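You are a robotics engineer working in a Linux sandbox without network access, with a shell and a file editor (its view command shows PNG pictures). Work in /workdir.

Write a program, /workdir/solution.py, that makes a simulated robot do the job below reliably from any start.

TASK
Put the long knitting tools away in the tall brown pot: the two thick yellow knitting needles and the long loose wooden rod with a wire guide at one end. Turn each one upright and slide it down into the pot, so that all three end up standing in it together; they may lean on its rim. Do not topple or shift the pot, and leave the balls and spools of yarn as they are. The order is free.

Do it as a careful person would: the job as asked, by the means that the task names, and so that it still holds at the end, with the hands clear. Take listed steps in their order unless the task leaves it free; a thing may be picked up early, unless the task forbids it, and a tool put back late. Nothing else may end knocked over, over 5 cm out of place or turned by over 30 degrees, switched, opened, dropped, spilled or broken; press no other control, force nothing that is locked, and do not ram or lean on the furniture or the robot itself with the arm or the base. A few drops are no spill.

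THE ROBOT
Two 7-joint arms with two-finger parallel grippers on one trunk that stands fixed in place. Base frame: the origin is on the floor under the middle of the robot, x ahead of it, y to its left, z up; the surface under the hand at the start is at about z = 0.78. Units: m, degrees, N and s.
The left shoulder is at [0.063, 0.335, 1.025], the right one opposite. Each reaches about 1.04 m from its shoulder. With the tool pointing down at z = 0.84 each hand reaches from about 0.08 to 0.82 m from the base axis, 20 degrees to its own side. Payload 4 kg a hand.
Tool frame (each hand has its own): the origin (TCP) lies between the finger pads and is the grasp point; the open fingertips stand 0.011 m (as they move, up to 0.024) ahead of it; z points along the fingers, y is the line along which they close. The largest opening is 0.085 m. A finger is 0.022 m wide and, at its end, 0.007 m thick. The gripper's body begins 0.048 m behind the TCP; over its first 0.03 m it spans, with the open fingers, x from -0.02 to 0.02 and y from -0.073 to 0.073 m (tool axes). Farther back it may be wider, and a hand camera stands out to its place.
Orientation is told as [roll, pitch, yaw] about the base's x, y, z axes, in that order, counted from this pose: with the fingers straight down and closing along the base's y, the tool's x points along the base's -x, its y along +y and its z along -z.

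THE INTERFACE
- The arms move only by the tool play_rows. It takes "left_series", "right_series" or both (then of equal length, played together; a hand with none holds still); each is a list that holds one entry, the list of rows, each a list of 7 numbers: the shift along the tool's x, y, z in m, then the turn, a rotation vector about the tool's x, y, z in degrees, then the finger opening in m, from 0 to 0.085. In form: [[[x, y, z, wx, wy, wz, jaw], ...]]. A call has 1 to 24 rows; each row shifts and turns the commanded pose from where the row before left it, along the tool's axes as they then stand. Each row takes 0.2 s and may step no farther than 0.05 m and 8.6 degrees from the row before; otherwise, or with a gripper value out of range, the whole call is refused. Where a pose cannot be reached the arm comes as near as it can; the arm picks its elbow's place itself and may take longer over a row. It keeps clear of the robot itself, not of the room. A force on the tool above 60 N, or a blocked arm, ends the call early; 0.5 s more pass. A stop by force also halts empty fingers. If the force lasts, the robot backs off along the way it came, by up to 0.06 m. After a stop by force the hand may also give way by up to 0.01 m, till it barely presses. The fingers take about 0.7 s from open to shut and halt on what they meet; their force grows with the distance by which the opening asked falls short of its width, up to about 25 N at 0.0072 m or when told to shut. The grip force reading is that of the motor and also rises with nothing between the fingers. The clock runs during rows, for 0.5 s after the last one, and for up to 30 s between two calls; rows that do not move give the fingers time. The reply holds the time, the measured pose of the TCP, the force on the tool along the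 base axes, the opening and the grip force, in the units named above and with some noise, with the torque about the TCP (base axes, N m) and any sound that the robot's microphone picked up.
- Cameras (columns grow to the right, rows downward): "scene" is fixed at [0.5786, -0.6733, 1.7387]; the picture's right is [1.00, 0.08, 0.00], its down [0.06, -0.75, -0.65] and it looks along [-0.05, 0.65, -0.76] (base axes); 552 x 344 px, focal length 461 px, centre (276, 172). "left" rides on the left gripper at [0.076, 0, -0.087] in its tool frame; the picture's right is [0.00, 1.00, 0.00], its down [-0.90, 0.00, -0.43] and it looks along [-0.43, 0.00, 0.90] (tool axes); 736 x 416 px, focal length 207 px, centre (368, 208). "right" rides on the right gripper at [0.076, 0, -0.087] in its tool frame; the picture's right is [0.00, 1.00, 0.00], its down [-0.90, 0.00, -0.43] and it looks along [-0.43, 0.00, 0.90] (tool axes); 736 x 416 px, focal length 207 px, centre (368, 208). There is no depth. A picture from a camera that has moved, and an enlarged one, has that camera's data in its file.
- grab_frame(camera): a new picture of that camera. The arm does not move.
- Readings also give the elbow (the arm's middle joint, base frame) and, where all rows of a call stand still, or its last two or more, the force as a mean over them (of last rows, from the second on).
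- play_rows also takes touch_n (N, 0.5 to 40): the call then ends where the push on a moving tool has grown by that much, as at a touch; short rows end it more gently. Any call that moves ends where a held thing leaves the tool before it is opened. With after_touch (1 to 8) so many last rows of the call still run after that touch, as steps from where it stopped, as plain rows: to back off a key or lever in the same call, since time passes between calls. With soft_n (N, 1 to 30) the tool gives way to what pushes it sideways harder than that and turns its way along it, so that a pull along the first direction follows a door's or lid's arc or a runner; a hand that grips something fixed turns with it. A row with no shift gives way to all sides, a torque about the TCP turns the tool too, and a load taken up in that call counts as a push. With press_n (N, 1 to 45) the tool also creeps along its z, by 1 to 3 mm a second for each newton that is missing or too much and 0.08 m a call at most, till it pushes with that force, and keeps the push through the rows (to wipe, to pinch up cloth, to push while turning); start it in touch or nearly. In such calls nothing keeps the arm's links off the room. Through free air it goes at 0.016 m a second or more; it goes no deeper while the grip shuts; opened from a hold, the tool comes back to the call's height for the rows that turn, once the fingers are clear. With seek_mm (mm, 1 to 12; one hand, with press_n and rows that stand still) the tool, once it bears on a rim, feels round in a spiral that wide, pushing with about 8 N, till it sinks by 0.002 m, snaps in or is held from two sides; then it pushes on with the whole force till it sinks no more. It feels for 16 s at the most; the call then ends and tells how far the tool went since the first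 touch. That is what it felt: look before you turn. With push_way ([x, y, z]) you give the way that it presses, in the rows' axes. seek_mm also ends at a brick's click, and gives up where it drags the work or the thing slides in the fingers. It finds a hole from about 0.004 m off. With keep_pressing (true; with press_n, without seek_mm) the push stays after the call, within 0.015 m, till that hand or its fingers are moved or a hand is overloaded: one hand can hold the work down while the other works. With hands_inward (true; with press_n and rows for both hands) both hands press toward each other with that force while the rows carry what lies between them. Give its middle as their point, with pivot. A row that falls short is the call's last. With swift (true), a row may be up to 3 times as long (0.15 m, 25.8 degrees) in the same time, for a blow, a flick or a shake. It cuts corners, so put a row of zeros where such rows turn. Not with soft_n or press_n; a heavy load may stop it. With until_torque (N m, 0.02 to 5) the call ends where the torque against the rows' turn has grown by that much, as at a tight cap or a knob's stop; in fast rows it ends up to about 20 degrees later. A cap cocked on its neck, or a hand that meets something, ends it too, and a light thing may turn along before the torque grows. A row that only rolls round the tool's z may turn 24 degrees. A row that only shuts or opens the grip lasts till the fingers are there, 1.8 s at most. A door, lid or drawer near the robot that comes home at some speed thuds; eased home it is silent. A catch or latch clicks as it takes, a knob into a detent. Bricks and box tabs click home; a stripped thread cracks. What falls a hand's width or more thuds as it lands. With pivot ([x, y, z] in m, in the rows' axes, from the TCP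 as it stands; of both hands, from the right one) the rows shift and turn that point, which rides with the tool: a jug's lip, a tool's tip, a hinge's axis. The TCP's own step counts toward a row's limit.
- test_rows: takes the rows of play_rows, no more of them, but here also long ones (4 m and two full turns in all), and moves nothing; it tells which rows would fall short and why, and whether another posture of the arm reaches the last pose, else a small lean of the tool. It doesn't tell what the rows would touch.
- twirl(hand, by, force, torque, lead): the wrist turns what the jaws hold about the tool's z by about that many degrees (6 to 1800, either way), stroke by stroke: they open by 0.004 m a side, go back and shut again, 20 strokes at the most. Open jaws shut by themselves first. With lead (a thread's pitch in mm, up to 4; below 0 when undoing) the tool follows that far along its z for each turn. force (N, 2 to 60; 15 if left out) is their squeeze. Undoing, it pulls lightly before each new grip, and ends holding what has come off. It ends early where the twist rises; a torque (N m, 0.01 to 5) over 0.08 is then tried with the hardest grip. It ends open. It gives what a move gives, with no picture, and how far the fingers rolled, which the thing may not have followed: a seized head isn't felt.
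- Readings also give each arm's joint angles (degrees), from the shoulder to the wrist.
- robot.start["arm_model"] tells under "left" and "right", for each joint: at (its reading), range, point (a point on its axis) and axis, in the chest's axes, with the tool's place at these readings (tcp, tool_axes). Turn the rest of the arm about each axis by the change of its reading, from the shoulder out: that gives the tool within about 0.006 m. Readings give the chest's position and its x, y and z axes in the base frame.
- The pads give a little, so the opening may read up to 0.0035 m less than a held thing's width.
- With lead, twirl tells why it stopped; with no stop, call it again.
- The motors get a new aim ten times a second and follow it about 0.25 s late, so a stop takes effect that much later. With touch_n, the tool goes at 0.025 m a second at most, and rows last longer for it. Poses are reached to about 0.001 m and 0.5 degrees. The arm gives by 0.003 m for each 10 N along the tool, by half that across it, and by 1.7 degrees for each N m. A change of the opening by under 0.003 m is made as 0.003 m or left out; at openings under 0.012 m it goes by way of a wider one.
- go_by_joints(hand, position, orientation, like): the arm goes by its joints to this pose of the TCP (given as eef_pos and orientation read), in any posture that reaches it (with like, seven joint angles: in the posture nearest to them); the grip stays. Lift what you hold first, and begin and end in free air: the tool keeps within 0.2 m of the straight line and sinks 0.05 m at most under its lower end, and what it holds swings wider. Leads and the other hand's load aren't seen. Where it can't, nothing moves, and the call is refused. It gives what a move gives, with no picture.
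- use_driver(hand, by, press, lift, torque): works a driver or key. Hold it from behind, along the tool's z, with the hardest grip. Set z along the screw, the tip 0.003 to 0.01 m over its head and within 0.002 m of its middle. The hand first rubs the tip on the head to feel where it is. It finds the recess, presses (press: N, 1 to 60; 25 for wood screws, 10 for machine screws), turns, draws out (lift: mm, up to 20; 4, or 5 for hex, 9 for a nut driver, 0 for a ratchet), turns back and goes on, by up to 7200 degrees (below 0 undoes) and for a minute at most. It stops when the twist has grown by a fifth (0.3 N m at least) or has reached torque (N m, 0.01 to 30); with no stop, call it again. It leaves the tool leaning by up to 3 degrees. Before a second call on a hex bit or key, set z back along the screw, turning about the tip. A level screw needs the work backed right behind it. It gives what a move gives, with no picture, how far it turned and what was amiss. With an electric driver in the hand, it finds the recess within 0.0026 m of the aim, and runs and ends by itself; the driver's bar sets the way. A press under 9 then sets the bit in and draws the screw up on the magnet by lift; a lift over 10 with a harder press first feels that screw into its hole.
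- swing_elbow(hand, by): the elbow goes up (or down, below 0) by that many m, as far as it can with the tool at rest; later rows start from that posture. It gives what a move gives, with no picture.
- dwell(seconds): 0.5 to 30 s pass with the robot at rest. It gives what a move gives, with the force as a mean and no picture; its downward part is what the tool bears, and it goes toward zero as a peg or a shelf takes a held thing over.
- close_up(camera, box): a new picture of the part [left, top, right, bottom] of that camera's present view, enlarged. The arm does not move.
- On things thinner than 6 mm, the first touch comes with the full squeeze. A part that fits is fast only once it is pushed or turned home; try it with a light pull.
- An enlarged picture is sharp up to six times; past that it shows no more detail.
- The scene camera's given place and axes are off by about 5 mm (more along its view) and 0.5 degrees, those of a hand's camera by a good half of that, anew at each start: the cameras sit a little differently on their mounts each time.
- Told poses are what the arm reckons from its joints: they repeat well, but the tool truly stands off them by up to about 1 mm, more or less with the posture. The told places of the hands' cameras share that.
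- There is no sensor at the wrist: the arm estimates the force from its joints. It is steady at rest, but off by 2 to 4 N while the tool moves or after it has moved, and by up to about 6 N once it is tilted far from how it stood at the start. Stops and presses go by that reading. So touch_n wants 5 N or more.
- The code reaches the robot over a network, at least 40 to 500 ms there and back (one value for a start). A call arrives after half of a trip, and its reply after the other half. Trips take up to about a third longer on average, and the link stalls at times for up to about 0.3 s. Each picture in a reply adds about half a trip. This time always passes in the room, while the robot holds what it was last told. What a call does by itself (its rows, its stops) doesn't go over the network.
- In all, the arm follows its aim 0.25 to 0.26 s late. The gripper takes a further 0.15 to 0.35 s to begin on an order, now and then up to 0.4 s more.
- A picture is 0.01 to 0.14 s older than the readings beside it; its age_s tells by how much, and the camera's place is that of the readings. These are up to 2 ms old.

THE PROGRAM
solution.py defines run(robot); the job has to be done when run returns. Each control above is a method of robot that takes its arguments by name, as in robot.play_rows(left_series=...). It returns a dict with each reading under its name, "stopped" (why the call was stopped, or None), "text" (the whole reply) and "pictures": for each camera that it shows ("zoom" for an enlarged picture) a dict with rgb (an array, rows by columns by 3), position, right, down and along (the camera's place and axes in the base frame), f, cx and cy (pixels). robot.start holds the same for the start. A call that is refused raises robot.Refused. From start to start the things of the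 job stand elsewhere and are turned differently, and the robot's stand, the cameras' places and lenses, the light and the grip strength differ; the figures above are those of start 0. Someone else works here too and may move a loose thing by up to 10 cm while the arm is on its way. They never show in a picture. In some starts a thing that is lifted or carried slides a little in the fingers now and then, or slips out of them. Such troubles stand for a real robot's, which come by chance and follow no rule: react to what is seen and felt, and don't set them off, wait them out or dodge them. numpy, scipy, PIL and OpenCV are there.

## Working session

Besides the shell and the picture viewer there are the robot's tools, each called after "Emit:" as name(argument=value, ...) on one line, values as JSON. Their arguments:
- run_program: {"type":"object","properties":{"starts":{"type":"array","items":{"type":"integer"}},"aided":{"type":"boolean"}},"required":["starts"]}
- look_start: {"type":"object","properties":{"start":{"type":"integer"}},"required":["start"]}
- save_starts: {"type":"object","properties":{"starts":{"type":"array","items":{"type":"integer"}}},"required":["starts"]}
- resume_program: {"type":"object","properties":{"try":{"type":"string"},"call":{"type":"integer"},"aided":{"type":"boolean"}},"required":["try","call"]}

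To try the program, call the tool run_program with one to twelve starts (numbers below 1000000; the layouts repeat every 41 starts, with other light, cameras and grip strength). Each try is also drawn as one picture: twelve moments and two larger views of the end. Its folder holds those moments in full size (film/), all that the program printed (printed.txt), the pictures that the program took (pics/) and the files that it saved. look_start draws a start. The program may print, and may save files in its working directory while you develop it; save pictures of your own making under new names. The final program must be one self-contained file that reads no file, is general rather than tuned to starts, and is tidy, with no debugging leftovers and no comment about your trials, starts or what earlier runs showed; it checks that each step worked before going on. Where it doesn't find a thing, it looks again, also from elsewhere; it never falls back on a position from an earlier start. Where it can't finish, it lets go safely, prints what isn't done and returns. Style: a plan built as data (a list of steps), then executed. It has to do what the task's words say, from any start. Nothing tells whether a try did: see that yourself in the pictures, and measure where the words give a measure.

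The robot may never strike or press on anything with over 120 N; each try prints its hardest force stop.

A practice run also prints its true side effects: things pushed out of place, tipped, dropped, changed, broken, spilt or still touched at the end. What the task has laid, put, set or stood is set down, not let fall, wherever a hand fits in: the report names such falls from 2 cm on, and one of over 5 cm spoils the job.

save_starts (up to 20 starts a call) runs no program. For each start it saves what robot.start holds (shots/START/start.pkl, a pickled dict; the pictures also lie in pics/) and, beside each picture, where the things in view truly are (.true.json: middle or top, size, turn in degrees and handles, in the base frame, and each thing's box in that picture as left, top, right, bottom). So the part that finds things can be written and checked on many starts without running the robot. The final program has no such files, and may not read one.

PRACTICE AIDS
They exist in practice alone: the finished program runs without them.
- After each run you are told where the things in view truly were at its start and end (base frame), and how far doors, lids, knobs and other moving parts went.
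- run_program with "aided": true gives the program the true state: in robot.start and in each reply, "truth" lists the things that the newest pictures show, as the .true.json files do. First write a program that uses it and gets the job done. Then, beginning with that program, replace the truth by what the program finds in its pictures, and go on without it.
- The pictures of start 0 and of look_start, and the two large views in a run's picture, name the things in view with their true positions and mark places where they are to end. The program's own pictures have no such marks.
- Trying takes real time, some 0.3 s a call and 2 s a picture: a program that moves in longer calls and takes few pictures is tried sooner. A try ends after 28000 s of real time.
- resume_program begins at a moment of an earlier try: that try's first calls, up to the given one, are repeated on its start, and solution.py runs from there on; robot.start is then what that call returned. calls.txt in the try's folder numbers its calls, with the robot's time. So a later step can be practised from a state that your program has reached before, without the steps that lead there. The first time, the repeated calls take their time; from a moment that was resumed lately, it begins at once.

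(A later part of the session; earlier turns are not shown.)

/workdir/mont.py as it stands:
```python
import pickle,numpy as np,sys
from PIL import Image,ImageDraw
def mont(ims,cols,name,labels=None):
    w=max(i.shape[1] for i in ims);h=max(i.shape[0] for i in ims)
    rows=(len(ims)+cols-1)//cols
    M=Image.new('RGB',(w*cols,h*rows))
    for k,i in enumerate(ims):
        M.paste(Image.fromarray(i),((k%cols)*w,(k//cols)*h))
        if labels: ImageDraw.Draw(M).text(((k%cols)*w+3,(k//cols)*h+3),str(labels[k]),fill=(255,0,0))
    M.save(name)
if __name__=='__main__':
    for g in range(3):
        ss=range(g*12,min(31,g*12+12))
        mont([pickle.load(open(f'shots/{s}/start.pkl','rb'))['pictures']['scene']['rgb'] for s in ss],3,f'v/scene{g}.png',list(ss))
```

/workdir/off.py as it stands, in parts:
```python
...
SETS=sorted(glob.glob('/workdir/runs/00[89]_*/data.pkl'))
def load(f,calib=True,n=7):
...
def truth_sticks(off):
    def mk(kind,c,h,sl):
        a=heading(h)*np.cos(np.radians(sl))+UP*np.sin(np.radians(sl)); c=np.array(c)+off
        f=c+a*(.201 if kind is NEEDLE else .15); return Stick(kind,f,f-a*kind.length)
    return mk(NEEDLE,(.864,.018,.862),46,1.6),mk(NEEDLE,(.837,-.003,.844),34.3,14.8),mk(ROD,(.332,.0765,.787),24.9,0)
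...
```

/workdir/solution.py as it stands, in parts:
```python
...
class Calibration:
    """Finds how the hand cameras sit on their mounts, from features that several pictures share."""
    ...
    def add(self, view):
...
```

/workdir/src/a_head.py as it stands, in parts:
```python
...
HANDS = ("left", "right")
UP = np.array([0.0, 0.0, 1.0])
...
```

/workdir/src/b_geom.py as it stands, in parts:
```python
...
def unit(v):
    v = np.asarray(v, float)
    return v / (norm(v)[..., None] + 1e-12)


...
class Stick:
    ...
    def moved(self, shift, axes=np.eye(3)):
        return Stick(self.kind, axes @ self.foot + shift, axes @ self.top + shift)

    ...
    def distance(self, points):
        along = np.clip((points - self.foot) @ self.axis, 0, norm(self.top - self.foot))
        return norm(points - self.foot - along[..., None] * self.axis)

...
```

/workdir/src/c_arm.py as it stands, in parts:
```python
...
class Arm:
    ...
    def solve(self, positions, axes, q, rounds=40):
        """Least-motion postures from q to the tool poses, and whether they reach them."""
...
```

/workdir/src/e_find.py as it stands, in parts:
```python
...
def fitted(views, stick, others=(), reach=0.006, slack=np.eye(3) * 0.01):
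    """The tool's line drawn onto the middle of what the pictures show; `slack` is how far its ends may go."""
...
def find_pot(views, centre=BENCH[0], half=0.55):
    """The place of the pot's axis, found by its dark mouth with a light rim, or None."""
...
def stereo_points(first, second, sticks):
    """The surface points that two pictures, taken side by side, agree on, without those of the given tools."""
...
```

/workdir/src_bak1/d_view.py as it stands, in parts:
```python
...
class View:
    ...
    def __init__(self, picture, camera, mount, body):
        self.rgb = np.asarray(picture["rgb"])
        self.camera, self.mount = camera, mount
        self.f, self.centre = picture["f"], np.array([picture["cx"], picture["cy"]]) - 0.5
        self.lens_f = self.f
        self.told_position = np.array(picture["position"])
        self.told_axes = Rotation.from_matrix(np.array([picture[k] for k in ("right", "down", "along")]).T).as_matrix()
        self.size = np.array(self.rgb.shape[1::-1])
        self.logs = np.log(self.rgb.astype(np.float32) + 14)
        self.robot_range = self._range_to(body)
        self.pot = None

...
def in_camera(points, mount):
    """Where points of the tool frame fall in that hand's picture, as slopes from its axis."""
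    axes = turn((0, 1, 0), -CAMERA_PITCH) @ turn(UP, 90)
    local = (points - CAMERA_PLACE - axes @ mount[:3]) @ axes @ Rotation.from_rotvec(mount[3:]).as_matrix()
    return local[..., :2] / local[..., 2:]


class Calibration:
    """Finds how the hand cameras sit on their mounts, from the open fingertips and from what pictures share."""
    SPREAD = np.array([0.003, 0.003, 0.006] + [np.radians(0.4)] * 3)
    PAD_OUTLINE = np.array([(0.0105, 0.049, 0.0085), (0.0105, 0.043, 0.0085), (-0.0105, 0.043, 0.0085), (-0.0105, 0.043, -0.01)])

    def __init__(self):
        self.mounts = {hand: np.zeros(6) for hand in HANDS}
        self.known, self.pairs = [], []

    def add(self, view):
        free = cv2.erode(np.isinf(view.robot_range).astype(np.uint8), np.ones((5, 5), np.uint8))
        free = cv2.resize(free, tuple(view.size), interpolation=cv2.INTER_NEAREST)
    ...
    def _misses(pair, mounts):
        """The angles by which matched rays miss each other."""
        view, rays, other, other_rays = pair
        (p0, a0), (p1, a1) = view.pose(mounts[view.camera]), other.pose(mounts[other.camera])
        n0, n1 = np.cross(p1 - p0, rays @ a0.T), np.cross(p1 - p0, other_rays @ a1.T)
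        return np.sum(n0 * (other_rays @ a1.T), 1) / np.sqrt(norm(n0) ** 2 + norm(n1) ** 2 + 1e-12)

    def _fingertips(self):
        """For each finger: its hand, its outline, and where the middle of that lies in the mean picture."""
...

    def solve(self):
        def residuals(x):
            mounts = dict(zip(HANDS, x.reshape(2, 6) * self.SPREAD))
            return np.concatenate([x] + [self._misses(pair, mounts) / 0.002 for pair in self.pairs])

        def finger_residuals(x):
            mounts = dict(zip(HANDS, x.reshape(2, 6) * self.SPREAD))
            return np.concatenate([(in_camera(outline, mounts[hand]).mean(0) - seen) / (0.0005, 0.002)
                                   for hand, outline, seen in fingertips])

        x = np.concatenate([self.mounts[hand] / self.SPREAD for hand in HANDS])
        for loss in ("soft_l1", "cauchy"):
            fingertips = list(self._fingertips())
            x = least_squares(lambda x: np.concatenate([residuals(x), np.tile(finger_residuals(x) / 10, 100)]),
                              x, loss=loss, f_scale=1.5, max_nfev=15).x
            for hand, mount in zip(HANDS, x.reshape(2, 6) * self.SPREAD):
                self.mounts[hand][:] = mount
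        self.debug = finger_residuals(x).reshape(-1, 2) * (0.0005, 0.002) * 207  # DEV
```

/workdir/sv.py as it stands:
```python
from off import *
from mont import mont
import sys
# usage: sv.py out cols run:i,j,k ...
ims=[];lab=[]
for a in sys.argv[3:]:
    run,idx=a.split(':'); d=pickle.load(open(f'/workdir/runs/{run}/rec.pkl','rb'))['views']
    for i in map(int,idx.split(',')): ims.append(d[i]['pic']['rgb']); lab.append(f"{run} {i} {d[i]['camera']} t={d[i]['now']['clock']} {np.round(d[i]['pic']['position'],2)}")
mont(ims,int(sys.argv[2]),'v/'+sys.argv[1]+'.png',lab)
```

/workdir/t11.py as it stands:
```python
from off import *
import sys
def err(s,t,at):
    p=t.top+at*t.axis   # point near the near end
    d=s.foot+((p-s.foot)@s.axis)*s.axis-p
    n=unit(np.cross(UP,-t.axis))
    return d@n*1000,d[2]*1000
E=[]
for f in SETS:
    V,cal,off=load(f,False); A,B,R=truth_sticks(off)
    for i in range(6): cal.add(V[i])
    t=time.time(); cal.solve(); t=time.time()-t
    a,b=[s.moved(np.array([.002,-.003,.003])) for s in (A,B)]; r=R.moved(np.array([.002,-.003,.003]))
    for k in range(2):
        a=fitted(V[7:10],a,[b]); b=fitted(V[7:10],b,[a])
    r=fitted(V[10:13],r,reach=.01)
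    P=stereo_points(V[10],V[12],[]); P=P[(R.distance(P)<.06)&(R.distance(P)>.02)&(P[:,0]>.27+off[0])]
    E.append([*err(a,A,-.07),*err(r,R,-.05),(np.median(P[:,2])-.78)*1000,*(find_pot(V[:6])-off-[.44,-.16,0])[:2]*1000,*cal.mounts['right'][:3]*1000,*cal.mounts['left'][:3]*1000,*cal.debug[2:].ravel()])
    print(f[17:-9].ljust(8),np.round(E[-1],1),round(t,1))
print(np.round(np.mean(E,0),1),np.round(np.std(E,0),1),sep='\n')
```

```bash
cd /workdir && ls runs runs/005*/pics runs/011_start0 | head -80; cat runs/011_start0/log.txt | cut -c1-260
```

```text
runs:
003_start0
004_start0
005_start0
006_start0
007_start0
008_start0
009_start1
009_start10
009_start11
009_start16
009_start19
009_start2
009_start23
009_start25
009_start3
009_start30
009_start6
009_start9
010_start0
010_start1
011_start0
011_start1

runs/005_start0/pics:
000_left.json
000_left.png
000_right.json
000_right.png
000_scene.json
000_scene.png

runs/011_start0:
calls.txt
film
film.png
log.txt
pics
printed.txt
rec.pkl
solution.py
[2 cpu 0] pot score 0.7354507398392472
[6 cpu 2] pot score 0.7963885824040821
[6 cpu 2] pot [ 0.4399 -0.1605  0.    ]
[6 cpu 4] knitting needle guesses 46 scores [0.71 0.42]
[6 cpu 4] marks [0.16 0.97]
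[6 cpu 4] marks [0.23 0.99]
[6 cpu 6] wooden rod guesses 137 scores [0.86 0.47]
[6 cpu 6] wooden rod guesses 137 scores [0.86]
[6 cpu 6] marks [0.03 1.  ]
[6 cpu 6] lying <kni foot [1.006 0.162 0.87 ] top [ 0.739 -0.113  0.861] h -134 el -1> <kni foot [1.002 0.107 0.899] top [ 0.693 -0.101  0.804] h -146 el -14> <woo foot [0.468 0.139 0.794] top [0.195 0.015 0.792] h -156 el -0>
[6 cpu 6] STEP choose 22.8
[6 cpu 10] grasp right [ 0.    35.     1.     0.     0.05   0.008] cost 0.67 own 0.39 height 0.05431728219061249 [ 11.7905  35.5593   9.5185  80.3445 -43.3289  43.3194  67.2713]
[6 cpu 10] STEP look_closely 36.1
[9 cpu 11] knitting needle guesses 9 scores [0.81 0.7 ]
[9 cpu 11] marks [0.5  0.88]
[9 cpu 11] marks [0.5  0.99]
[9 cpu 11] close <kni foot [ 0.732 -0.12   0.86 ] top [1.    0.155 0.872] h 46 el 2> <kni foot [ 0.684 -0.106  0.8  ] top [0.993 0.099 0.9  ] h 34 el 15>
[9 cpu 16] grasp right [ 0.    35.     1.     0.     0.03   0.008] cost 0.58 own 0.48 height 0.05283964914698325 [  7.0598  32.601    4.9213  86.249  -43.0244  40.4365  70.5179]
[9 cpu 16] STEP take 49.1
[10 cpu 16] recheck 0.71 [-0.0004 -0.0038 -0.    ] [-0.002  -0.0023 -0.0001]
[10 cpu 16] left 0.0008175861681259559 [ 0.      0.0008 -0.0001]
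[10 cpu 16] width 0.0068
[10 cpu 16] STEP lift 66.3
[10 cpu 16] STEP carry 69.5
[10 cpu 16] STEP watch 77.7
[13 cpu 17] pot score 0.9
[13 cpu 17] pot [ 0.4418 -0.1592  0.    ]
[13 cpu 17] knitting needle guesses 4 scores [0.39]
[13 cpu 17] held <kni foot [ 0.486 -0.155  0.782] top [ 0.457 -0.159  1.165] h -172 el 86> [ 0.0459  0.0045 -0.2476] [ 0.0172  0.0011 -0.2487]
[13 cpu 17] standing
[13 cpu 17] SETBACK no clear way for the right arm
[17 cpu 20] pot score 0.7464150802754774
[17 cpu 20] pot [ 0.4407 -0.1599  0.    ]
[20 cpu 21] pot score 0.9
[20 cpu 21] pot [ 0.4429 -0.1585  0.    ]
[20 cpu 21] standing
[20 cpu 22] knitting needle guesses 8 scores [0.68 0.6 ]
[20 cpu 22] marks [0.19 0.94]
[20 cpu 22] marks [0.87 0.46]
[20 cpu 23] wooden rod guesses 53 scores [0.88 0.37]
[20 cpu 23] wooden rod guesses 53 scores [0.88]
[20 cpu 23] marks [0. 1.]
[20 cpu 23] lying <kni foot [1.003 0.11  0.895] top [ 0.694 -0.099  0.805] h -146 el -14> <kni foot [ 0.839 -0.041  0.799] top [ 0.542 -0.284  0.807] h -141 el 1> <woo foot [0.468 0.139 0.795] top [0.194 0.016 0.793] h -156 el -0>
[20 cpu 23] STEP choose 158.4
[20 cpu 27] grasp right [  0.     35.      1.    -18.      0.09    0.008] cost 0.77 own 0.48 height 0.013347183722873357 [  3.1582  35.9394   6.0798  93.4403 -76.2394  44.085   87.1218]
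[20 cpu 27] STEP look_closely 171.3
[23 cpu 29] knitting needle guesses 9 scores [0.9  0.86]
[23 cpu 29] marks [0.27 0.5 ]
[23 cpu 29] marks [0.03 0.89]
[23 cpu 29] close <kni foot [ 0.688 -0.101  0.795] top [0.998 0.103 0.894] h 33 el 15> <kni foot [ 0.543 -0.281  0.802] top [ 0.841 -0.039  0.792] h 39 el -2>
[23 cpu 34] grasp right [  0.     35.      1.    -36.      0.135   0.008] cost 1.59 own 1.42 height 0.01198333590629208 [ -4.8098  47.7891   3.4547  72.2182 -72.3307  64.3005  70.6887]
[23 cpu 34] STEP take 182.6
[24 cpu 34] recheck 0.89 [-0.0079 -0.0041 -0.0017] [-0.0074 -0.0046 -0.0022]
[24 cpu 34] left 0.0011191847633675953 [-0.0006 -0.0009 -0.0001]
[24 cpu 34] width 0.0068
[24 cpu 34] STEP lift 205.4
[24 cpu 34] STEP carry 209.2
[24 cpu 35] STEP watch 220.8
[27 cpu 36] pot score 0.9
[27 cpu 36] pot [ 0.4434 -0.1605  0.    ]
[27 cpu 36] knitting needle guesses 4 scores [0.67]
[27 cpu 36] held <kni foot [ 0.447 -0.158  1.028] top [ 0.438 -0.15   1.412] h 141 el 88> [ 0.0054  0.0006 -0.0021] [-0.0056  0.0083 -0.0023]
[27 cpu 36] standing
[27 cpu 36] STEP lower 236.7
[27 cpu 37] way in [-0.014  0.014  0.785] [ 0.002 -0.002  0.98 ] [ 0.0234 -0.0196  0.98  ] room 0.014201010126776673 0.01 0.03147925431788119
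[28 cpu 37] pot score 0.75
[28 cpu 37] pot [ 0.4423 -0.1619  0.    ]
[28 cpu 37] glance 0.66 [-0.0005  0.0004 -0.0029] [-0.001   0.0007 -0.0029]
[29 cpu 37] pot score 0.7459094505757093
[29 cpu 37] pot [ 0.4421 -0.1621  0.    ]
[29 cpu 37] glance 0.65 [ 0.0002 -0.0001 -0.    ] [ 0.0012 -0.0007 -0.0001]
[29 cpu 37] stopped right 254.3 stopped in row 14 (right hand): the force on the tool changed by as much as was asked; the commanded pose now lies on the row's line, as far along as  [-2.4, -0.5, 0.5]
[29 cpu 37] down [-0.0155  0.0145  0.7805]
[29 cpu 37] STEP let_go 254.3
[29 cpu 37] STEP confirm 260.9
[32 cpu 37] pot score 0.9
[32 cpu 37] pot [ 0.4432 -0.1606  0.    ]
[32 cpu 37] knitting needle guesses 4 scores [0.75]
[32 cpu 37] standing <kni foot [ 0.427 -0.143  0.785] top [ 0.507 -0.217  1.153] h -43 el 74>
[32 cpu 37] STEP choose 271.9
[32 cpu 41] grasp right [ 0.     35.      1.      0.      0.03    0.0202] cost 2.7 own 1.35 height 0.005348370504456468 [  2.065   14.8555  23.826  123.0271 -59.0489  40.8788 104.8466]
[32 cpu 41] STEP look_closely 280.5
[35 cpu 44] knitting needle guesses 4 scores [0.88]
[35 cpu 44] marks [0.5  0.86]
[35 cpu 44] close <kni foot [ 0.533 -0.292  0.805] top [ 0.831 -0.05   0.797] h 39 el -1>
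[35 cpu 47] grasp right [0.     0.     1.     0.     0.135  0.0202] cost 3.7 own 1.4 height 0.004929286641607411 [ -9.4581  56.1219 -63.1463  55.1759  47.8362  91.8854   1.5242]
[35 cpu 47] STEP take 298.1
[36 cpu 47] recheck 0.87 [-0.006   0.0026 -0.0001] [-0.0056  0.0022 -0.0001]
[36 cpu 47] left 0.0006747971992820813 [-0.0001  0.0006  0.0002]
[36 cpu 47] width 0.0
[36 cpu 47] SETBACK the fingers did not close on the knitting needle
[40 cpu 48] pot score 0.6312617391178553
[40 cpu 48] pot [ 0.443  -0.1566  0.    ]
[43 cpu 49] pot score 0.9
[43 cpu 49] pot [ 0.4425 -0.1596  0.    ]
[43 cpu 49] knitting needle guesses 6 scores [0.73]
[43 cpu 49] standing <kni foot [ 0.425 -0.146  0.785] top [ 0.507 -0.214  1.154] h -40 el 74>
[43 cpu 50] knitting needle guesses 6 scores [0.61]
[43 cpu 50] marks [0.18 0.8 ]
[43 cpu 51] wooden rod guesses 45 scores [0.89 0.57]
[43 cpu 51] wooden rod guesses 45 scores [0.87]
[43 cpu 51] marks [0. 1.]
[43 cpu 51] lying <kni foot [ 0.839 -0.038  0.801] top [ 0.542 -0.281  0.793] h -141 el -1> <woo foot [0.47  0.142 0.801] top [0.198 0.016 0.798] h -155 el -1>
[43 cpu 51] STEP choose 367.3
[43 cpu 54] grasp right [0.     0.     1.     0.     0.09   0.0202] cost 3.61 own 1.57 height 0.001098703350432384 [-17.6376  52.1279 -65.3068  69.0378  46.0927  83.7985  -1.4517]
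[43 cpu 54] STEP look_closely 378.5
[46 cpu 55] knitting needle guesses 4 scores [0.86]
[46 cpu 55] marks [0.5  0.98]
[46 cpu 55] close <kni foot [ 0.529 -0.288  0.804] top [ 0.827 -0.046  0.796] h 39 el -1>
[46 cpu 57] grasp right [0.     0.     1.     0.     0.135  0.0202] cost 4.51 own 1.7 height 0.0042300829049367605 [ -9.663   55.7487 -63.3626  56.6511  47.65    91.1114   0.4661]
[46 cpu 57] STEP take 392.7
[47 cpu 57] recheck 0.87 [-0.0044 -0.0041  0.0001] [-0.0043 -0.0042  0.0001]
[47 cpu 57] left 0.0010500198410883033 [-0.0006 -0.0006  0.0007]
[47 cpu 57] width 0.0
[47 cpu 57] SETBACK the fingers did not close on the knitting needle
[51 cpu 58] pot score 0.7416960202817675
[51 cpu 58] pot [ 0.4423 -0.1562  0.    ]
[54 cpu 59] pot score 0.9
[54 cpu 59] pot [ 0.442 -0.16   0.   ]
[54 cpu 59] knitting needle guesses 4 scores [0.75]
[54 cpu 59] standing <kni foot [ 0.424 -0.146  0.785] top [ 0.507 -0.214  1.154] h -40 el 74>
[54 cpu 60] knitting needle guesses 2 scores [0.52]
[54 cpu 60] marks [0.85 0.33]
[54 cpu 61] wooden rod guesses 42 scores [0.81 0.46]
[54 cpu 61] wooden rod guesses 42 scores [0.81]
[54 cpu 61] marks [0.05 1.  ]
[54 cpu 61] lying <kni foot [ 0.833 -0.035  0.802] top [ 0.535 -0.278  0.796] h -141 el -1> <woo foot [0.466 0.14  0.8  ] top [0.193 0.016 0.8  ] h -156 el -0>
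[54 cpu 61] STEP choose 450.5
[54 cpu 63] grasp right [0.     0.     1.     0.     0.09   0.0202] cost 3.74 own 1.6 height 0.0007682815716449909 [-17.4754  51.5316 -65.4537  69.783   45.6978  83.9165  -2.3576]
[54 cpu 63] STEP look_closely 461.5
[57 cpu 65] knitting needle guesses 4 scores [0.85]
[57 cpu 65] marks [0.5  0.98]
[57 cpu 65] close <kni foot [ 0.527 -0.282  0.806] top [ 0.826 -0.041  0.794] h 39 el -2>
[57 cpu 68] grasp right [  0.      12.       1.     -18.       0.11     0.0202] cost 3.57 own 2.55 height 0.0006138577424574798 [-21.0186  45.4621 -35.9375  63.2799   4.2846  78.1397  29.7191]
[57 cpu 68] STEP take 477.0
[58 cpu 68] recheck 0.87 [-0.0039 -0.0047 -0.0001] [-0.0028 -0.0061 -0.0007]
[58 cpu 68] left 0.0009198440361164595 [ 0.0003 -0.0008 -0.0076]
[58 cpu 68] width 0.0068
[58 cpu 68] STEP lift 495.4
[58 cpu 68] STEP carry 499.2
[58 cpu 69] STEP watch 508.3
[61 cpu 70] pot score 0.9
[61 cpu 70] pot [ 0.4416 -0.1599  0.    ]
[61 cpu 70] knitting needle guesses 4 scores [0.59]
[61 cpu 70] held <kni foot [ 0.46  -0.171  1.026] top [ 0.431 -0.145  1.408] h 137 el 84> [ 0.0175 -0.0116 -0.0039] [-0.011   0.016  -0.0059]
[61 cpu 70] knitting needle guesses 7 scores [0.61]
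[61 cpu 70] standing <kni foot [ 0.423 -0.142  0.785] top [ 0.506 -0.215  1.153] h -41 el 73>
[61 cpu 70] STEP lower 523.8
[61 cpu 71] way in [-0.022 -0.01   0.785] [-0.01 -0.01  0.98] [-0.0153 -0.0264  0.98  ] room 0.009833908052810862 0.01 0.02417608563468033
[62 cpu 71] pot score 0.75
[62 cpu 71] pot [ 0.4411 -0.1607  0.    ]
[62 cpu 71] glance 0.61 [-0.0005  0.0003 -0.003 ] [-0.0009  0.0007 -0.003 ]
[63 cpu 71] pot score 0.75
[63 cpu 71] pot [ 0.4411 -0.1609  0.    ]
[63 cpu 71] glance 0.67 [ 0.0006 -0.0007 -0.003 ] [ 0.0002 -0.0003 -0.003 ]
[63 cpu 71] stopped right 541.4 stopped in row 13 (right hand): the force on the tool changed by as much as was asked; the commanded pose now lies on the row's line, as far along as  [-2.6, -0.4, 0.0]
[63 cpu 71] down [-0.0211 -0.0116  0.7829]
[63 cpu 71] STEP let_go 541.4
[63 cpu 71] STEP confirm 548.4
[66 cpu 71] pot score 0.8981592170894146
[66 cpu 71] pot [ 0.4417 -0.1599  0.    ]
[66 cpu 71] knitting needle guesses 7 scores [0.48 0.35]
[66 cpu 71] standing <kni foot [ 0.415 -0.164  0.785] top [ 0.51  -0.198  1.155] h -20 el 75> <kni foot [ 0.421 -0.11   0.785] top [ 0.506 -0.263  1.127] h -61 el 63>
[66 cpu 71] STEP choose 559.3
[66 cpu 73] grasp right [0.     0.     1.     0.     0.035  0.0185] cost 2.53 own 1.36 height 0.0022627913849984083 [ 63.6256  17.2663  -2.1518 103.0712   0.7719  59.6435 -41.558 ]
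[66 cpu 73] STEP look_closely 566.2
[69 cpu 73] wooden rod guesses 13 scores [0.87]
[69 cpu 73] marks [1.  0.5]
[69 cpu 73] close <woo foot [0.459 0.14  0.789] top [0.186 0.015 0.793] h -156 el 1>
[69 cpu 76] grasp right [0.     0.     1.     0.     0.035  0.0185] cost 1.82 own 1.07 height 0.005884167978311483 [ 61.6112  18.2115  -5.0413 103.3844   1.2115  59.0702 -42.514 ]
[69 cpu 76] STEP take 581.8
[70 cpu 76] recheck 0.84 [ 0.0006 -0.0013  0.    ] [ 0.0001 -0.0002  0.    ]
[70 cpu 76] left 0.0007891021496653415 [-0.0001  0.0004  0.0007]
[70 cpu 76] width 0.0
[70 cpu 76] SETBACK the fingers did not close on the wooden rod
[74 cpu 77] pot score 0.7055738616734744
[74 cpu 77] pot [ 0.4424 -0.1566  0.    ]
[77 cpu 78] pot score 0.9
[77 cpu 78] pot [ 0.442  -0.1597  0.    ]
[77 cpu 78] knitting needle guesses 6 scores [0.49 0.41]
[77 cpu 78] standing <kni foot [ 0.417 -0.138  0.785] top [ 0.509 -0.203  1.152] h -35 el 73> <kni foot [ 0.418 -0.115  0.785] top [ 0.514 -0.251  1.131] h -55 el 64>
[77 cpu 79] wooden rod guesses 27 scores [0.87 0.49]
[77 cpu 79] wooden rod guesses 27 scores [0.87]
[77 cpu 79] marks [0.12 1.  ]
[77 cpu 79] lying <woo foot [0.469 0.146 0.8  ] top [0.198 0.017 0.8  ] h -155 el 0>
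[77 cpu 79] STEP choose 639.8
[77 cpu 80] grasp left [0.     0.     1.     0.     0.035  0.0185] cost 2.73 own 1.36 height 0.0022747840200401104 [ 60.9838  10.7522   1.0701 112.0313  -0.2471  57.2236 -85.2707]
[77 cpu 80] STEP look_closely 645.8
[80 cpu 81] wooden rod guesses 15 scores [0.87]
[80 cpu 81] marks [0.5 1. ]
[80 cpu 81] close <woo foot [0.189 0.009 0.793] top [0.459 0.139 0.792] h 26 el -0>
[80 cpu 82] grasp left [0.     0.     1.     0.     0.045  0.0185] cost 2.92 own 2.09 height 0.0030171837186272477 [ 58.6182  11.7655  -1.8589 112.3793   0.2412  55.878  -86.2699]
[80 cpu 82] STEP take 663.3
[81 cpu 82] recheck 0.84 [ 0.0001 -0.0001 -0.    ] [-0.0003  0.0006  0.    ]
[81 cpu 82] left 0.0015322521883349934 [-0.0014 -0.0003 -0.0004]
[81 cpu 82] width 0.0125
[81 cpu 82] STEP lift 676.9
[81 cpu 82] stopped left 678.3 stopped in row 4 (left hand): the held thing left the tool; the commanded pose is now the measured one [-1.5, -1.4, 0.5]
[81 cpu 82] SETBACK the wooden rod slipped out of the left hand
[85 cpu 83] pot score 0.6463430329267659
[85 cpu 83] pot [ 0.4414 -0.1576  0.    ]
[88 cpu 84] pot score 0.9
[88 cpu 84] pot [ 0.4427 -0.1594  0.    ]
[88 cpu 84] knitting needle guesses 12 scores [0.69 0.   0.28]
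[88 cpu 84] knitting needle guesses 12 scores [0.63 0.43]
[88 cpu 84] standing <kni foot [ 0.418 -0.17   0.785] top [ 0.511 -0.201  1.156] h -19 el 75> <kni foot [ 0.418 -0.145  0.785] top [ 0.524 -0.21   1.148] h -32 el 71>
[88 cpu 85] wooden rod guesses 20 scores [0.77 0.51]
[88 cpu 85] wooden rod guesses 20 scores [0.77]
[88 cpu 85] marks [0.03 1.  ]
[88 cpu 85] lying <woo foot [0.461 0.141 0.799] top [0.192 0.008 0.798] h -154 el -0>
[88 cpu 85] STEP choose 726.7
[88 cpu 87] grasp left [0.     0.     1.     0.     0.035  0.0185] cost 3.31 own 1.36 height 0.002339628148706474 [ 52.4972  11.9056 -11.2083 111.1854   2.9621  57.1686 -91.3652]
[88 cpu 87] STEP look_closely 733.2
[91 cpu 87] wooden rod guesses 18 scores [0.87]
[91 cpu 87] marks [0.5 1. ]
[91 cpu 87] close <woo foot [0.191 0.007 0.791] top [0.46  0.139 0.791] h 26 el 0>
[91 cpu 89] grasp left [0.     0.     1.     0.     0.045  0.0185] cost 3.0 own 1.39 height 0.002313561707256717 [ 51.0232  12.6459 -11.2651 111.8764   3.0875  55.7541 -89.9618]
[91 cpu 89] STEP take 746.9
[92 cpu 89] recheck 0.85 [-0.003  -0.0008  0.    ] [-0.0028 -0.0011 -0.    ]
[92 cpu 89] left 0.0011754829099540661 [ 0.0004 -0.0003 -0.0069]
[92 cpu 89] width 0.0127
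[92 cpu 89] STEP lift 761.1
[92 cpu 89] STEP carry 765.6
[92 cpu 89] STEP watch 774.5
[95 cpu 90] pot score 0.7816068042069674
[95 cpu 90] pot [ 0.4475 -0.1603  0.    ]
[95 cpu 90] wooden rod guesses 5 scores [0.63]
[95 cpu 90] held <woo foot [ 0.449 -0.196  1.016] top [ 0.445 -0.165  1.315] h 97 el 84> [ 0.0059 -0.0358 -0.0139] [ 0.0028 -0.0057 -0.0155]
[95 cpu 91] knitting needle guesses 9 scores [0.6  0.67]
[95 cpu 91] standing <kni foot [ 0.422 -0.156  0.785] top [ 0.513 -0.205  1.155] h -29 el 74> <kni foot [ 0.4   -0.145  0.785] top [ 0.523 -0.216  1.142] h -30 el 68>
[98 cpu 91] pot score 0.7909170446917415
[98 cpu 91] pot [ 0.4473 -0.1603  0.    ]
[98 cpu 92] wooden rod guesses 6 scores [0.87]
[98 cpu 92] held <woo foot [ 0.447 -0.158  1.035] top [ 0.448 -0.159  1.335] h -46 el 90> [-0.0006  0.0026  0.0054] [0.0006 0.0008 0.0054]
[98 cpu 92] knitting needle guesses 9 scores [0.68 0.58]
[98 cpu 92] standing <kni foot [ 0.405 -0.144  0.785] top [ 0.522 -0.217  1.143] h -32 el 69> <kni foot [ 0.418 -0.155  0.785] top [ 0.512 -0.205  1.154] h -28 el 74>
[98 cpu 92] STEP lower 807.3
[98 cpu 93] way in [0.014 0.014 0.785] [0.002 0.014 0.98 ] [-0.0207  0.0174  0.98  ] room 0.013571974157532047 0.009790269514884632 0.04104957217696302
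[99 cpu 93] pot score 0.6449154261499643
[99 cpu 93] pot [ 0.4482 -0.1588  0.    ]
[99 cpu 93] glance 0.87 [-0.0004  0.0002  0.006 ] [-0.0004 -0.0005  0.006 ]
[100 cpu 93] pot score 0.7189696120331064
[100 cpu 93] pot [ 0.4482 -0.1591  0.    ]
[100 cpu 93] glance 0.88 [ 0.0004 -0.0031 -0.006 ] [ 0.0003  0.002  -0.006 ]
[100 cpu 93] stopped left 824.4 stopped in row 10 (left hand): the force on the tool changed by as much as was asked; the commanded pose now lies on the row's line, as far along as t [-1.6, 0.3, 2.0]
[100 cpu 93] down [0.0132 0.0115 0.7938]
[100 cpu 93] STEP let_go 824.4
[100 cpu 93] STEP confirm 831.4
[103 cpu 93] pot score 0.52940953518264
[103 cpu 93] pot [ 0.4479 -0.1594  0.    ]
[103 cpu 93] knitting needle guesses 9 scores [0.68 0.61]
[103 cpu 94] wooden rod guesses 13 scores [0.71]
[103 cpu 94] standing <kni foot [ 0.396 -0.15   0.785] top [ 0.523 -0.216  1.141] h -27 el 68> <kni foot [ 0.42  -0.157  0.785] top [ 0.512 -0.205  1.155] h -27 el 74> <woo foot [ 0.465 -0.146  0.785] top [ 0.389 -0.172  1.074] h -161 el 74>
[103 cpu 94] END 854.9
```

```bash
cd /workdir && cat > t17.py <<'EOF'
from off import *
import sys,itertools
def err(s,t,at):
    p=t.top+at*t.axis
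    d=s.foot+((p-s.foot)@s.axis)*s.axis-p
    n=unit(np.cross(UP,-t.axis))
    return d@n*1000,d[2]*1000
D=[]
for f in SETS:
    V,cal,off=load(f,False)
    for i in range(6): cal.add(V[i])
    D.append((V,cal,off))
for iy,tz,hx in eval(sys.argv[1]):
  Calibration.PAD_OUTLINE=np.array([(hx,iy+.006,tz),(hx,iy,tz),(-hx,iy,tz),(-hx,iy,-0.01)])
  E=[]
  for V,cal,off in D:
    for m in cal.mounts.values(): m[:]=0
    cal.solve(); A,B,R=truth_sticks(off)
    a,b=[s.moved(np.array([.002,-.003,.003])) for s in (A,B)]; r=R.moved(np.array([.002,-.003,.003]))
    for k in range(2):
        a=fitted(V[7:10],a,[b]); b=fitted(V[7:10],b,[a])
    r=fitted(V[10:13],r,reach=.01)
    P=stereo_points(V[10],V[12],[]); P=P[(R.distance(P)<.06)&(R.distance(P)>.02)&(P[:,0]>.27+off[0])]
    E.append([*err(a,A,-.07),*err(r,R,-.05),(np.median(P[:,2])-.78)*1000,*(find_pot(V[:6])-off-[.44,-.16,0])[:2]*1000,*(cal.mounts['right'][:3]+cal.mounts['left'][:3])*500,*np.degrees(cal.mounts['right'][3:]+cal.mounts['left'][3:])*5,*cal.debug[2:].ravel()[1::2]])
  print(iy,tz,hx);print(np.round(np.mean(E,0),1),np.round(np.std(E,0),1),sep='\n')
EOF
time python3 t17.py "[(.043,.0085,.0105),(.0425,.0085,.0105),(.042,.0085,.0105),(.043,.011,.0105),(.0425,.011,.011),(.0425,.010,.011),(.0425,.010,.0105)]"
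```

```text
0.043 0.0085 0.0105
[ 1.   3.   1.1  4.9  4.7  0.1 -0.8 -0.5 -1.9 -2.3 -2.1 -0.5 -0.2 -0.4  0.1]
[1.5 0.9 1.5 1.2 1.4 0.7 1.2 0.5 1.1 3.7 1.5 1.1 1.5 0.3 0.3]
0.0425 0.0085 0.0105
[ 0.9  1.6  1.   3.6  3.5  0.2 -0.5 -0.5 -1.6 -0.8 -1.7 -0.5 -0.1 -0.4  0.1]
[1.5 1.  1.6 1.1 1.3 0.8 1.3 0.5 1.1 3.6 1.5 1.1 1.5 0.3 0.3]
0.042 0.0085 0.0105
[ 0.8  0.1  1.   2.3  2.3  0.3 -0.3 -0.5 -1.   0.6 -1.1 -0.6 -0.2  0.1 -0.3]
[1.5 1.  1.6 1.2 1.4 0.8 1.2 0.5 1.1 3.6 1.5 1.1 1.5 0.7 0.7]
0.043 0.011 0.0105
[ 0.8  1.3  1.   2.7  2.3  0.3 -0.3 -0.5 -3.1 -0.  -3.  -0.6 -0.3 -0.6 -0.1]
[1.5 0.9 1.5 1.2 1.3 0.7 1.2 0.5 1.2 3.7 1.4 1.1 1.5 0.3 0.3]
0.0425 0.011 0.011
[ 0.6 -0.7  0.8  1.2  1.   0.4 -0.  -0.4 -1.6  1.4 -1.5 -0.6 -0.2 -0.2  0. ]
[1.6 1.  1.7 1.3 1.6 0.7 1.3 0.6 1.2 3.8 1.3 1.  1.5 1.7 2.4]
0.0425 0.01 0.011
[ 0.7  0.1  0.8  2.   2.   0.3 -0.2 -0.4 -1.1  0.4 -1.1 -0.5 -0.2 -0.4  0.3]
[1.6 1.  1.7 1.2 1.5 0.8 1.3 0.5 0.9 3.8 1.5 1.  1.5 1.7 2.5]
0.0425 0.01 0.0105
[ 0.8  0.5  0.9  2.2  2.   0.4 -0.2 -0.5 -2.2  0.5 -2.2 -0.6 -0.2 -0.5 -0. ]
[1.5 0.9 1.5 1.2 1.4 0.8 1.2 0.5 1.1 3.6 1.4 1.1 1.5 0.3 0.3]
real	1m50.963s
user	2m26.:00s
sys	0m2.911s
```

```bash
cd /workdir && cat > t18.py <<'EOF'
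from off import *
from mont import mont
import sys
ims=[];lab=[]
for f in SETS:
    V,cal,off=load(f,False)
    for i in range(6): cal.add(V[i])
    out=[]
    for iy,tz,hx in [(.0425,.010,.011),(.0425,.010,.0105)]:
        Calibration.PAD_OUTLINE=np.array([(hx,iy+.006,tz),(hx,iy,tz),(-hx,iy,tz),(-hx,iy,-0.01)])
        for m in cal.mounts.values(): m[:]=0
        cal.solve(); out.append(cal.debug[:,1])
    print(f[17:-9],np.round(out[0],1),np.round(out[1],1))
    for hand in HANDS:
        vs=[v for v,_,_ in cal.known if v.camera==hand]
        g=np.mean([v.rgb for v in vs],0).astype(np.uint8)
        c=in_camera(Calibration.PAD_OUTLINE,cal.mounts[hand])*vs[0].f+vs[0].centre
        x0,y0=int(c[1,0])-25,int(c[1,1])-20
        crop=cv2.resize(g[y0:y0+90,x0:x0+70],None,fx=4,fy=4,interpolation=cv2.INTER_CUBIC)
        cv2.polylines(crop,[np.int32(((c-(x0,y0))+.5)*4)],False,(255,0,0),1)
        ims.append(crop);lab.append(f[23:-9]+hand)
mont(ims,8,'v/a.png',lab)
EOF
python3 t18.py
```

```text
_start0 [ 2.  -2.6 -1.4  1. ] [-0.  -0.6 -1.2  0.4]
_start1 [ 1.3 -1.6  1.5 -1.9] [ 1.1 -1.3 -0.3 -0.3]
_start10 [ 1.1 -0.9 -2.   1.3] [-0.4 -0.1 -0.2 -0.7]
_start16 [ 1.1 -1.2 -0.8  0.1] [-0.4 -0.2 -0.7  0. ]
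_start2 [ 0.   0.2  1.4 -1.7] [-0.2 -0.1 -0.9  0.3]
_start23 [ 0.6 -0.3  1.3 -1.6] [-0.1  0.1 -0.5  0.1]
_start25 [ 1.5 -1.4  1.5 -1.4] [ 0.2 -0.7 -0.2  0.1]
_start3 [ 0.2 -0.  -0.7  0.3] [ 0.  -0.2 -0.5  0.2]
_start30 [ 0.6 -0.3 -4.   7.4] [-0.1 -0.2 -0.6 -0.1]
_start6 [ 2.4 -2.5 -0.1  0.1] [-0.  -0.3 -0.8  0.4]
_start9 [ 2.1 -2.2 -0.5 -0.1] [-0.4 -0.1 -0.2 -0.4]
```

View /workdir/v/a.png

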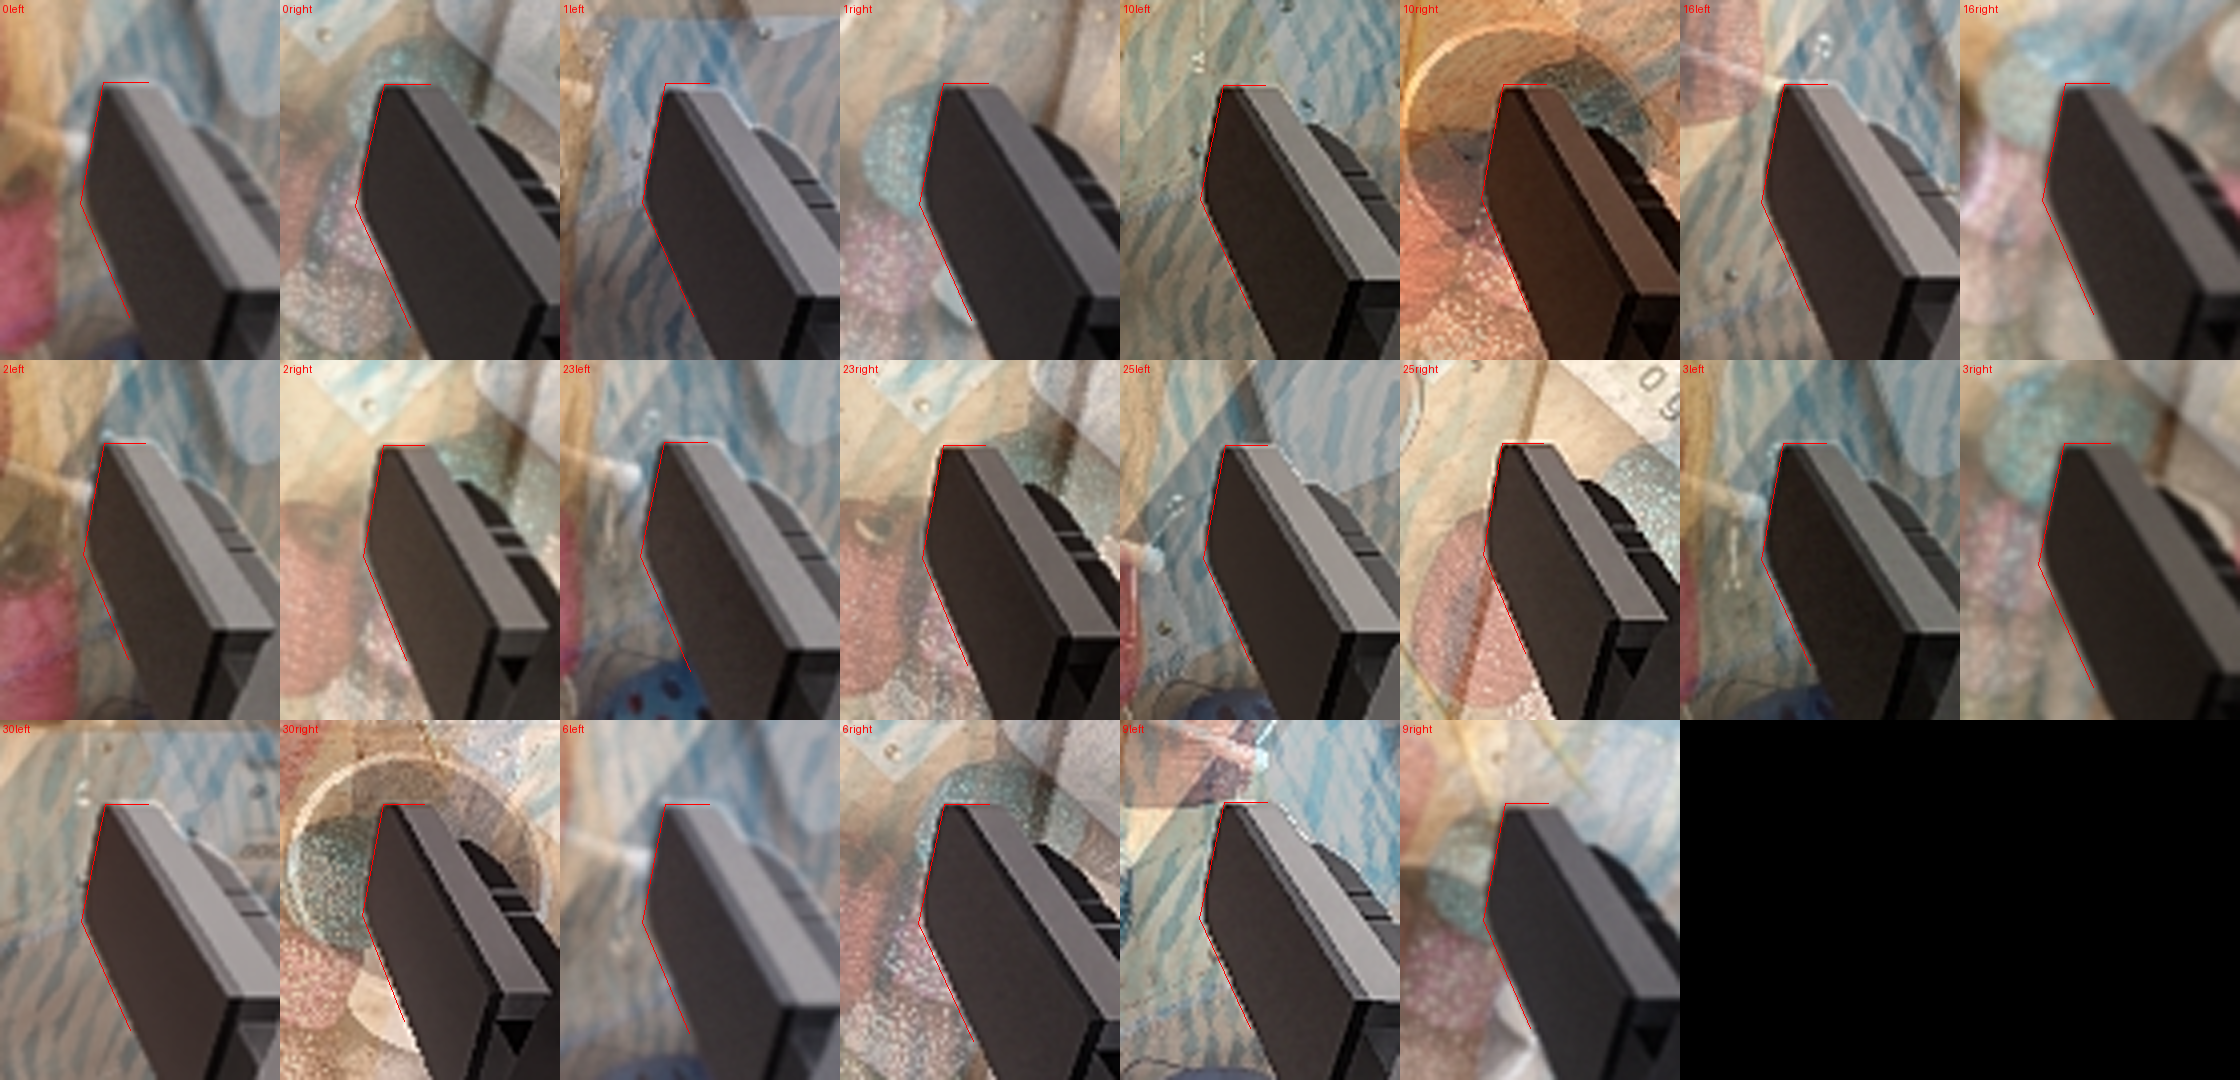

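```bash
cd /workdir && python3 - <<'EOF'
import re
s=open('src/d_view.py').read()
s=s.replace("""    PAD_OUTLINE = np.array([(0.0105, 0.049, 0.0085), (0.0105, 0.043, 0.0085), (-0.0105, 0.043, 0.0085), (-0.0105, 0.043, -0.01)])""",
"""    PAD_OUTLINE = np.array([(10.5, 48.2, 10), (10.5, 42.2, 10), (-10.5, 42.2, 10), (-10.5, 42.2, -10)]) / 1000""")
old=s[s.index("    def solve(self):"):]
new='''    def solve(self):
        """Fits the mounts; matches that disagree count less and less, the fingertips always in full."""
        def misses(x):
            mounts = dict(zip(HANDS, x.reshape(2, 6) * self.SPREAD))
            matched = np.concatenate([np.zeros(0)] + [self._misses(pair, mounts) / 0.003 for pair in self.pairs])
            fingers = [(in_camera(outline, mounts[hand]).mean(0) - seen) / (0.0005, 0.002)
                       for hand, outline, seen in fingertips]
            return np.concatenate([x, 1.5 * matched / (1 + matched ** 2) ** softness, *fingers])

        x = np.concatenate([self.mounts[hand] / self.SPREAD for hand in HANDS])
        for softness in (0.25, 0.42):
            fingertips = list(self._fingertips())
            x = least_squares(misses, x, max_nfev=20).x
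            for hand, mount in zip(HANDS, x.reshape(2, 6) * self.SPREAD):
                self.mounts[hand][:] = mount

'''
s=s.replace(old,new)
s=s.replace("        self.lens_f = self.f\n","")
open('src/d_view.py','w').write(s)
s=open('src/e_find.py').read().replace('lens_f','f'); open('src/e_find.py','w').write(s)
s=open('t11.py').read().replace(",*cal.debug[2:].ravel()",""); open('t11.py','w').write(s)
EOF
python3 t11.py; python3 sv.py a 2 011_start0:10,11,63,65 011_start1:36,37
```

```text
_start0  [-0.2  1.5  3.9  3.2 -0.9  0.2  1.2 -1.6 -1.6  8.8  2.3  0.2  6.2] 0.6
_start1  [ 1.  -0.7  0.9  1.3  2.3 -0.1 -0.7  0.1 -0.9  5.6 -0.6 -1.3  4.2] 0.5
_start10 [ 2.7  0.4  1.3  1.4  3.6 -0.8 -0.1  1.2 -4.8  1.  -2.7 -2.2 -0.3] 0.5
_start16 [ 1.6  1.   1.   1.3  0.7 -0.1  1.3 -0.9 -4.1  2.8  0.7  0.4  2.3] 0.5
_start2  [ 1.8 -1.7  2.1 -1.1  1.2  0.9  1.2  0.9 -2.5 -4.  -0.7 -3.7 -4.2] 0.5
_start23 [ 2.3 -0.9  2.1  0.8  0.   0.   0.7 -0.  -2.8 -2.1 -1.4 -5.7  1.4] 0.5
_start25 [ 0.6 -1.3 -0.1  1.6  1.   0.3 -0.8  0.7 -0.5 -6.1 -1.9 -1.1 -3.4] 0.5
_start3  [-1.8 -1.2 -0.7 -0.4  2.6  0.9 -2.2 -1.3 -3.7  8.2 -1.2 -0.3 -0. ] 0.5
_start30 [-0.6 -0.7 -1.6  2.9 -0.5  1.8 -0.9  1.1 -3.5 -3.6 -1.6 -0.2  1.3] 0.5
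_start6  [-1.5  0.1 -1.1  2.2  2.8  1.6 -1.6 -2.6 -2.9  5.9  1.5 -1.5  2.8] 0.5
_start9  [ 2.2 -0.5  1.6  2.2  1.3 -0.2  1.6  0.6  0.3  1.3 -3.  -1.3  1.7] 0.5
[ 0.7 -0.4  0.9  1.4  1.3  0.4 -0.  -0.2 -2.5  1.6 -0.8 -1.5  1.1]
[1.5 1.  1.5 1.3 1.4 0.8 1.3 1.2 1.5 4.9 1.6 1.7 2.9]
```

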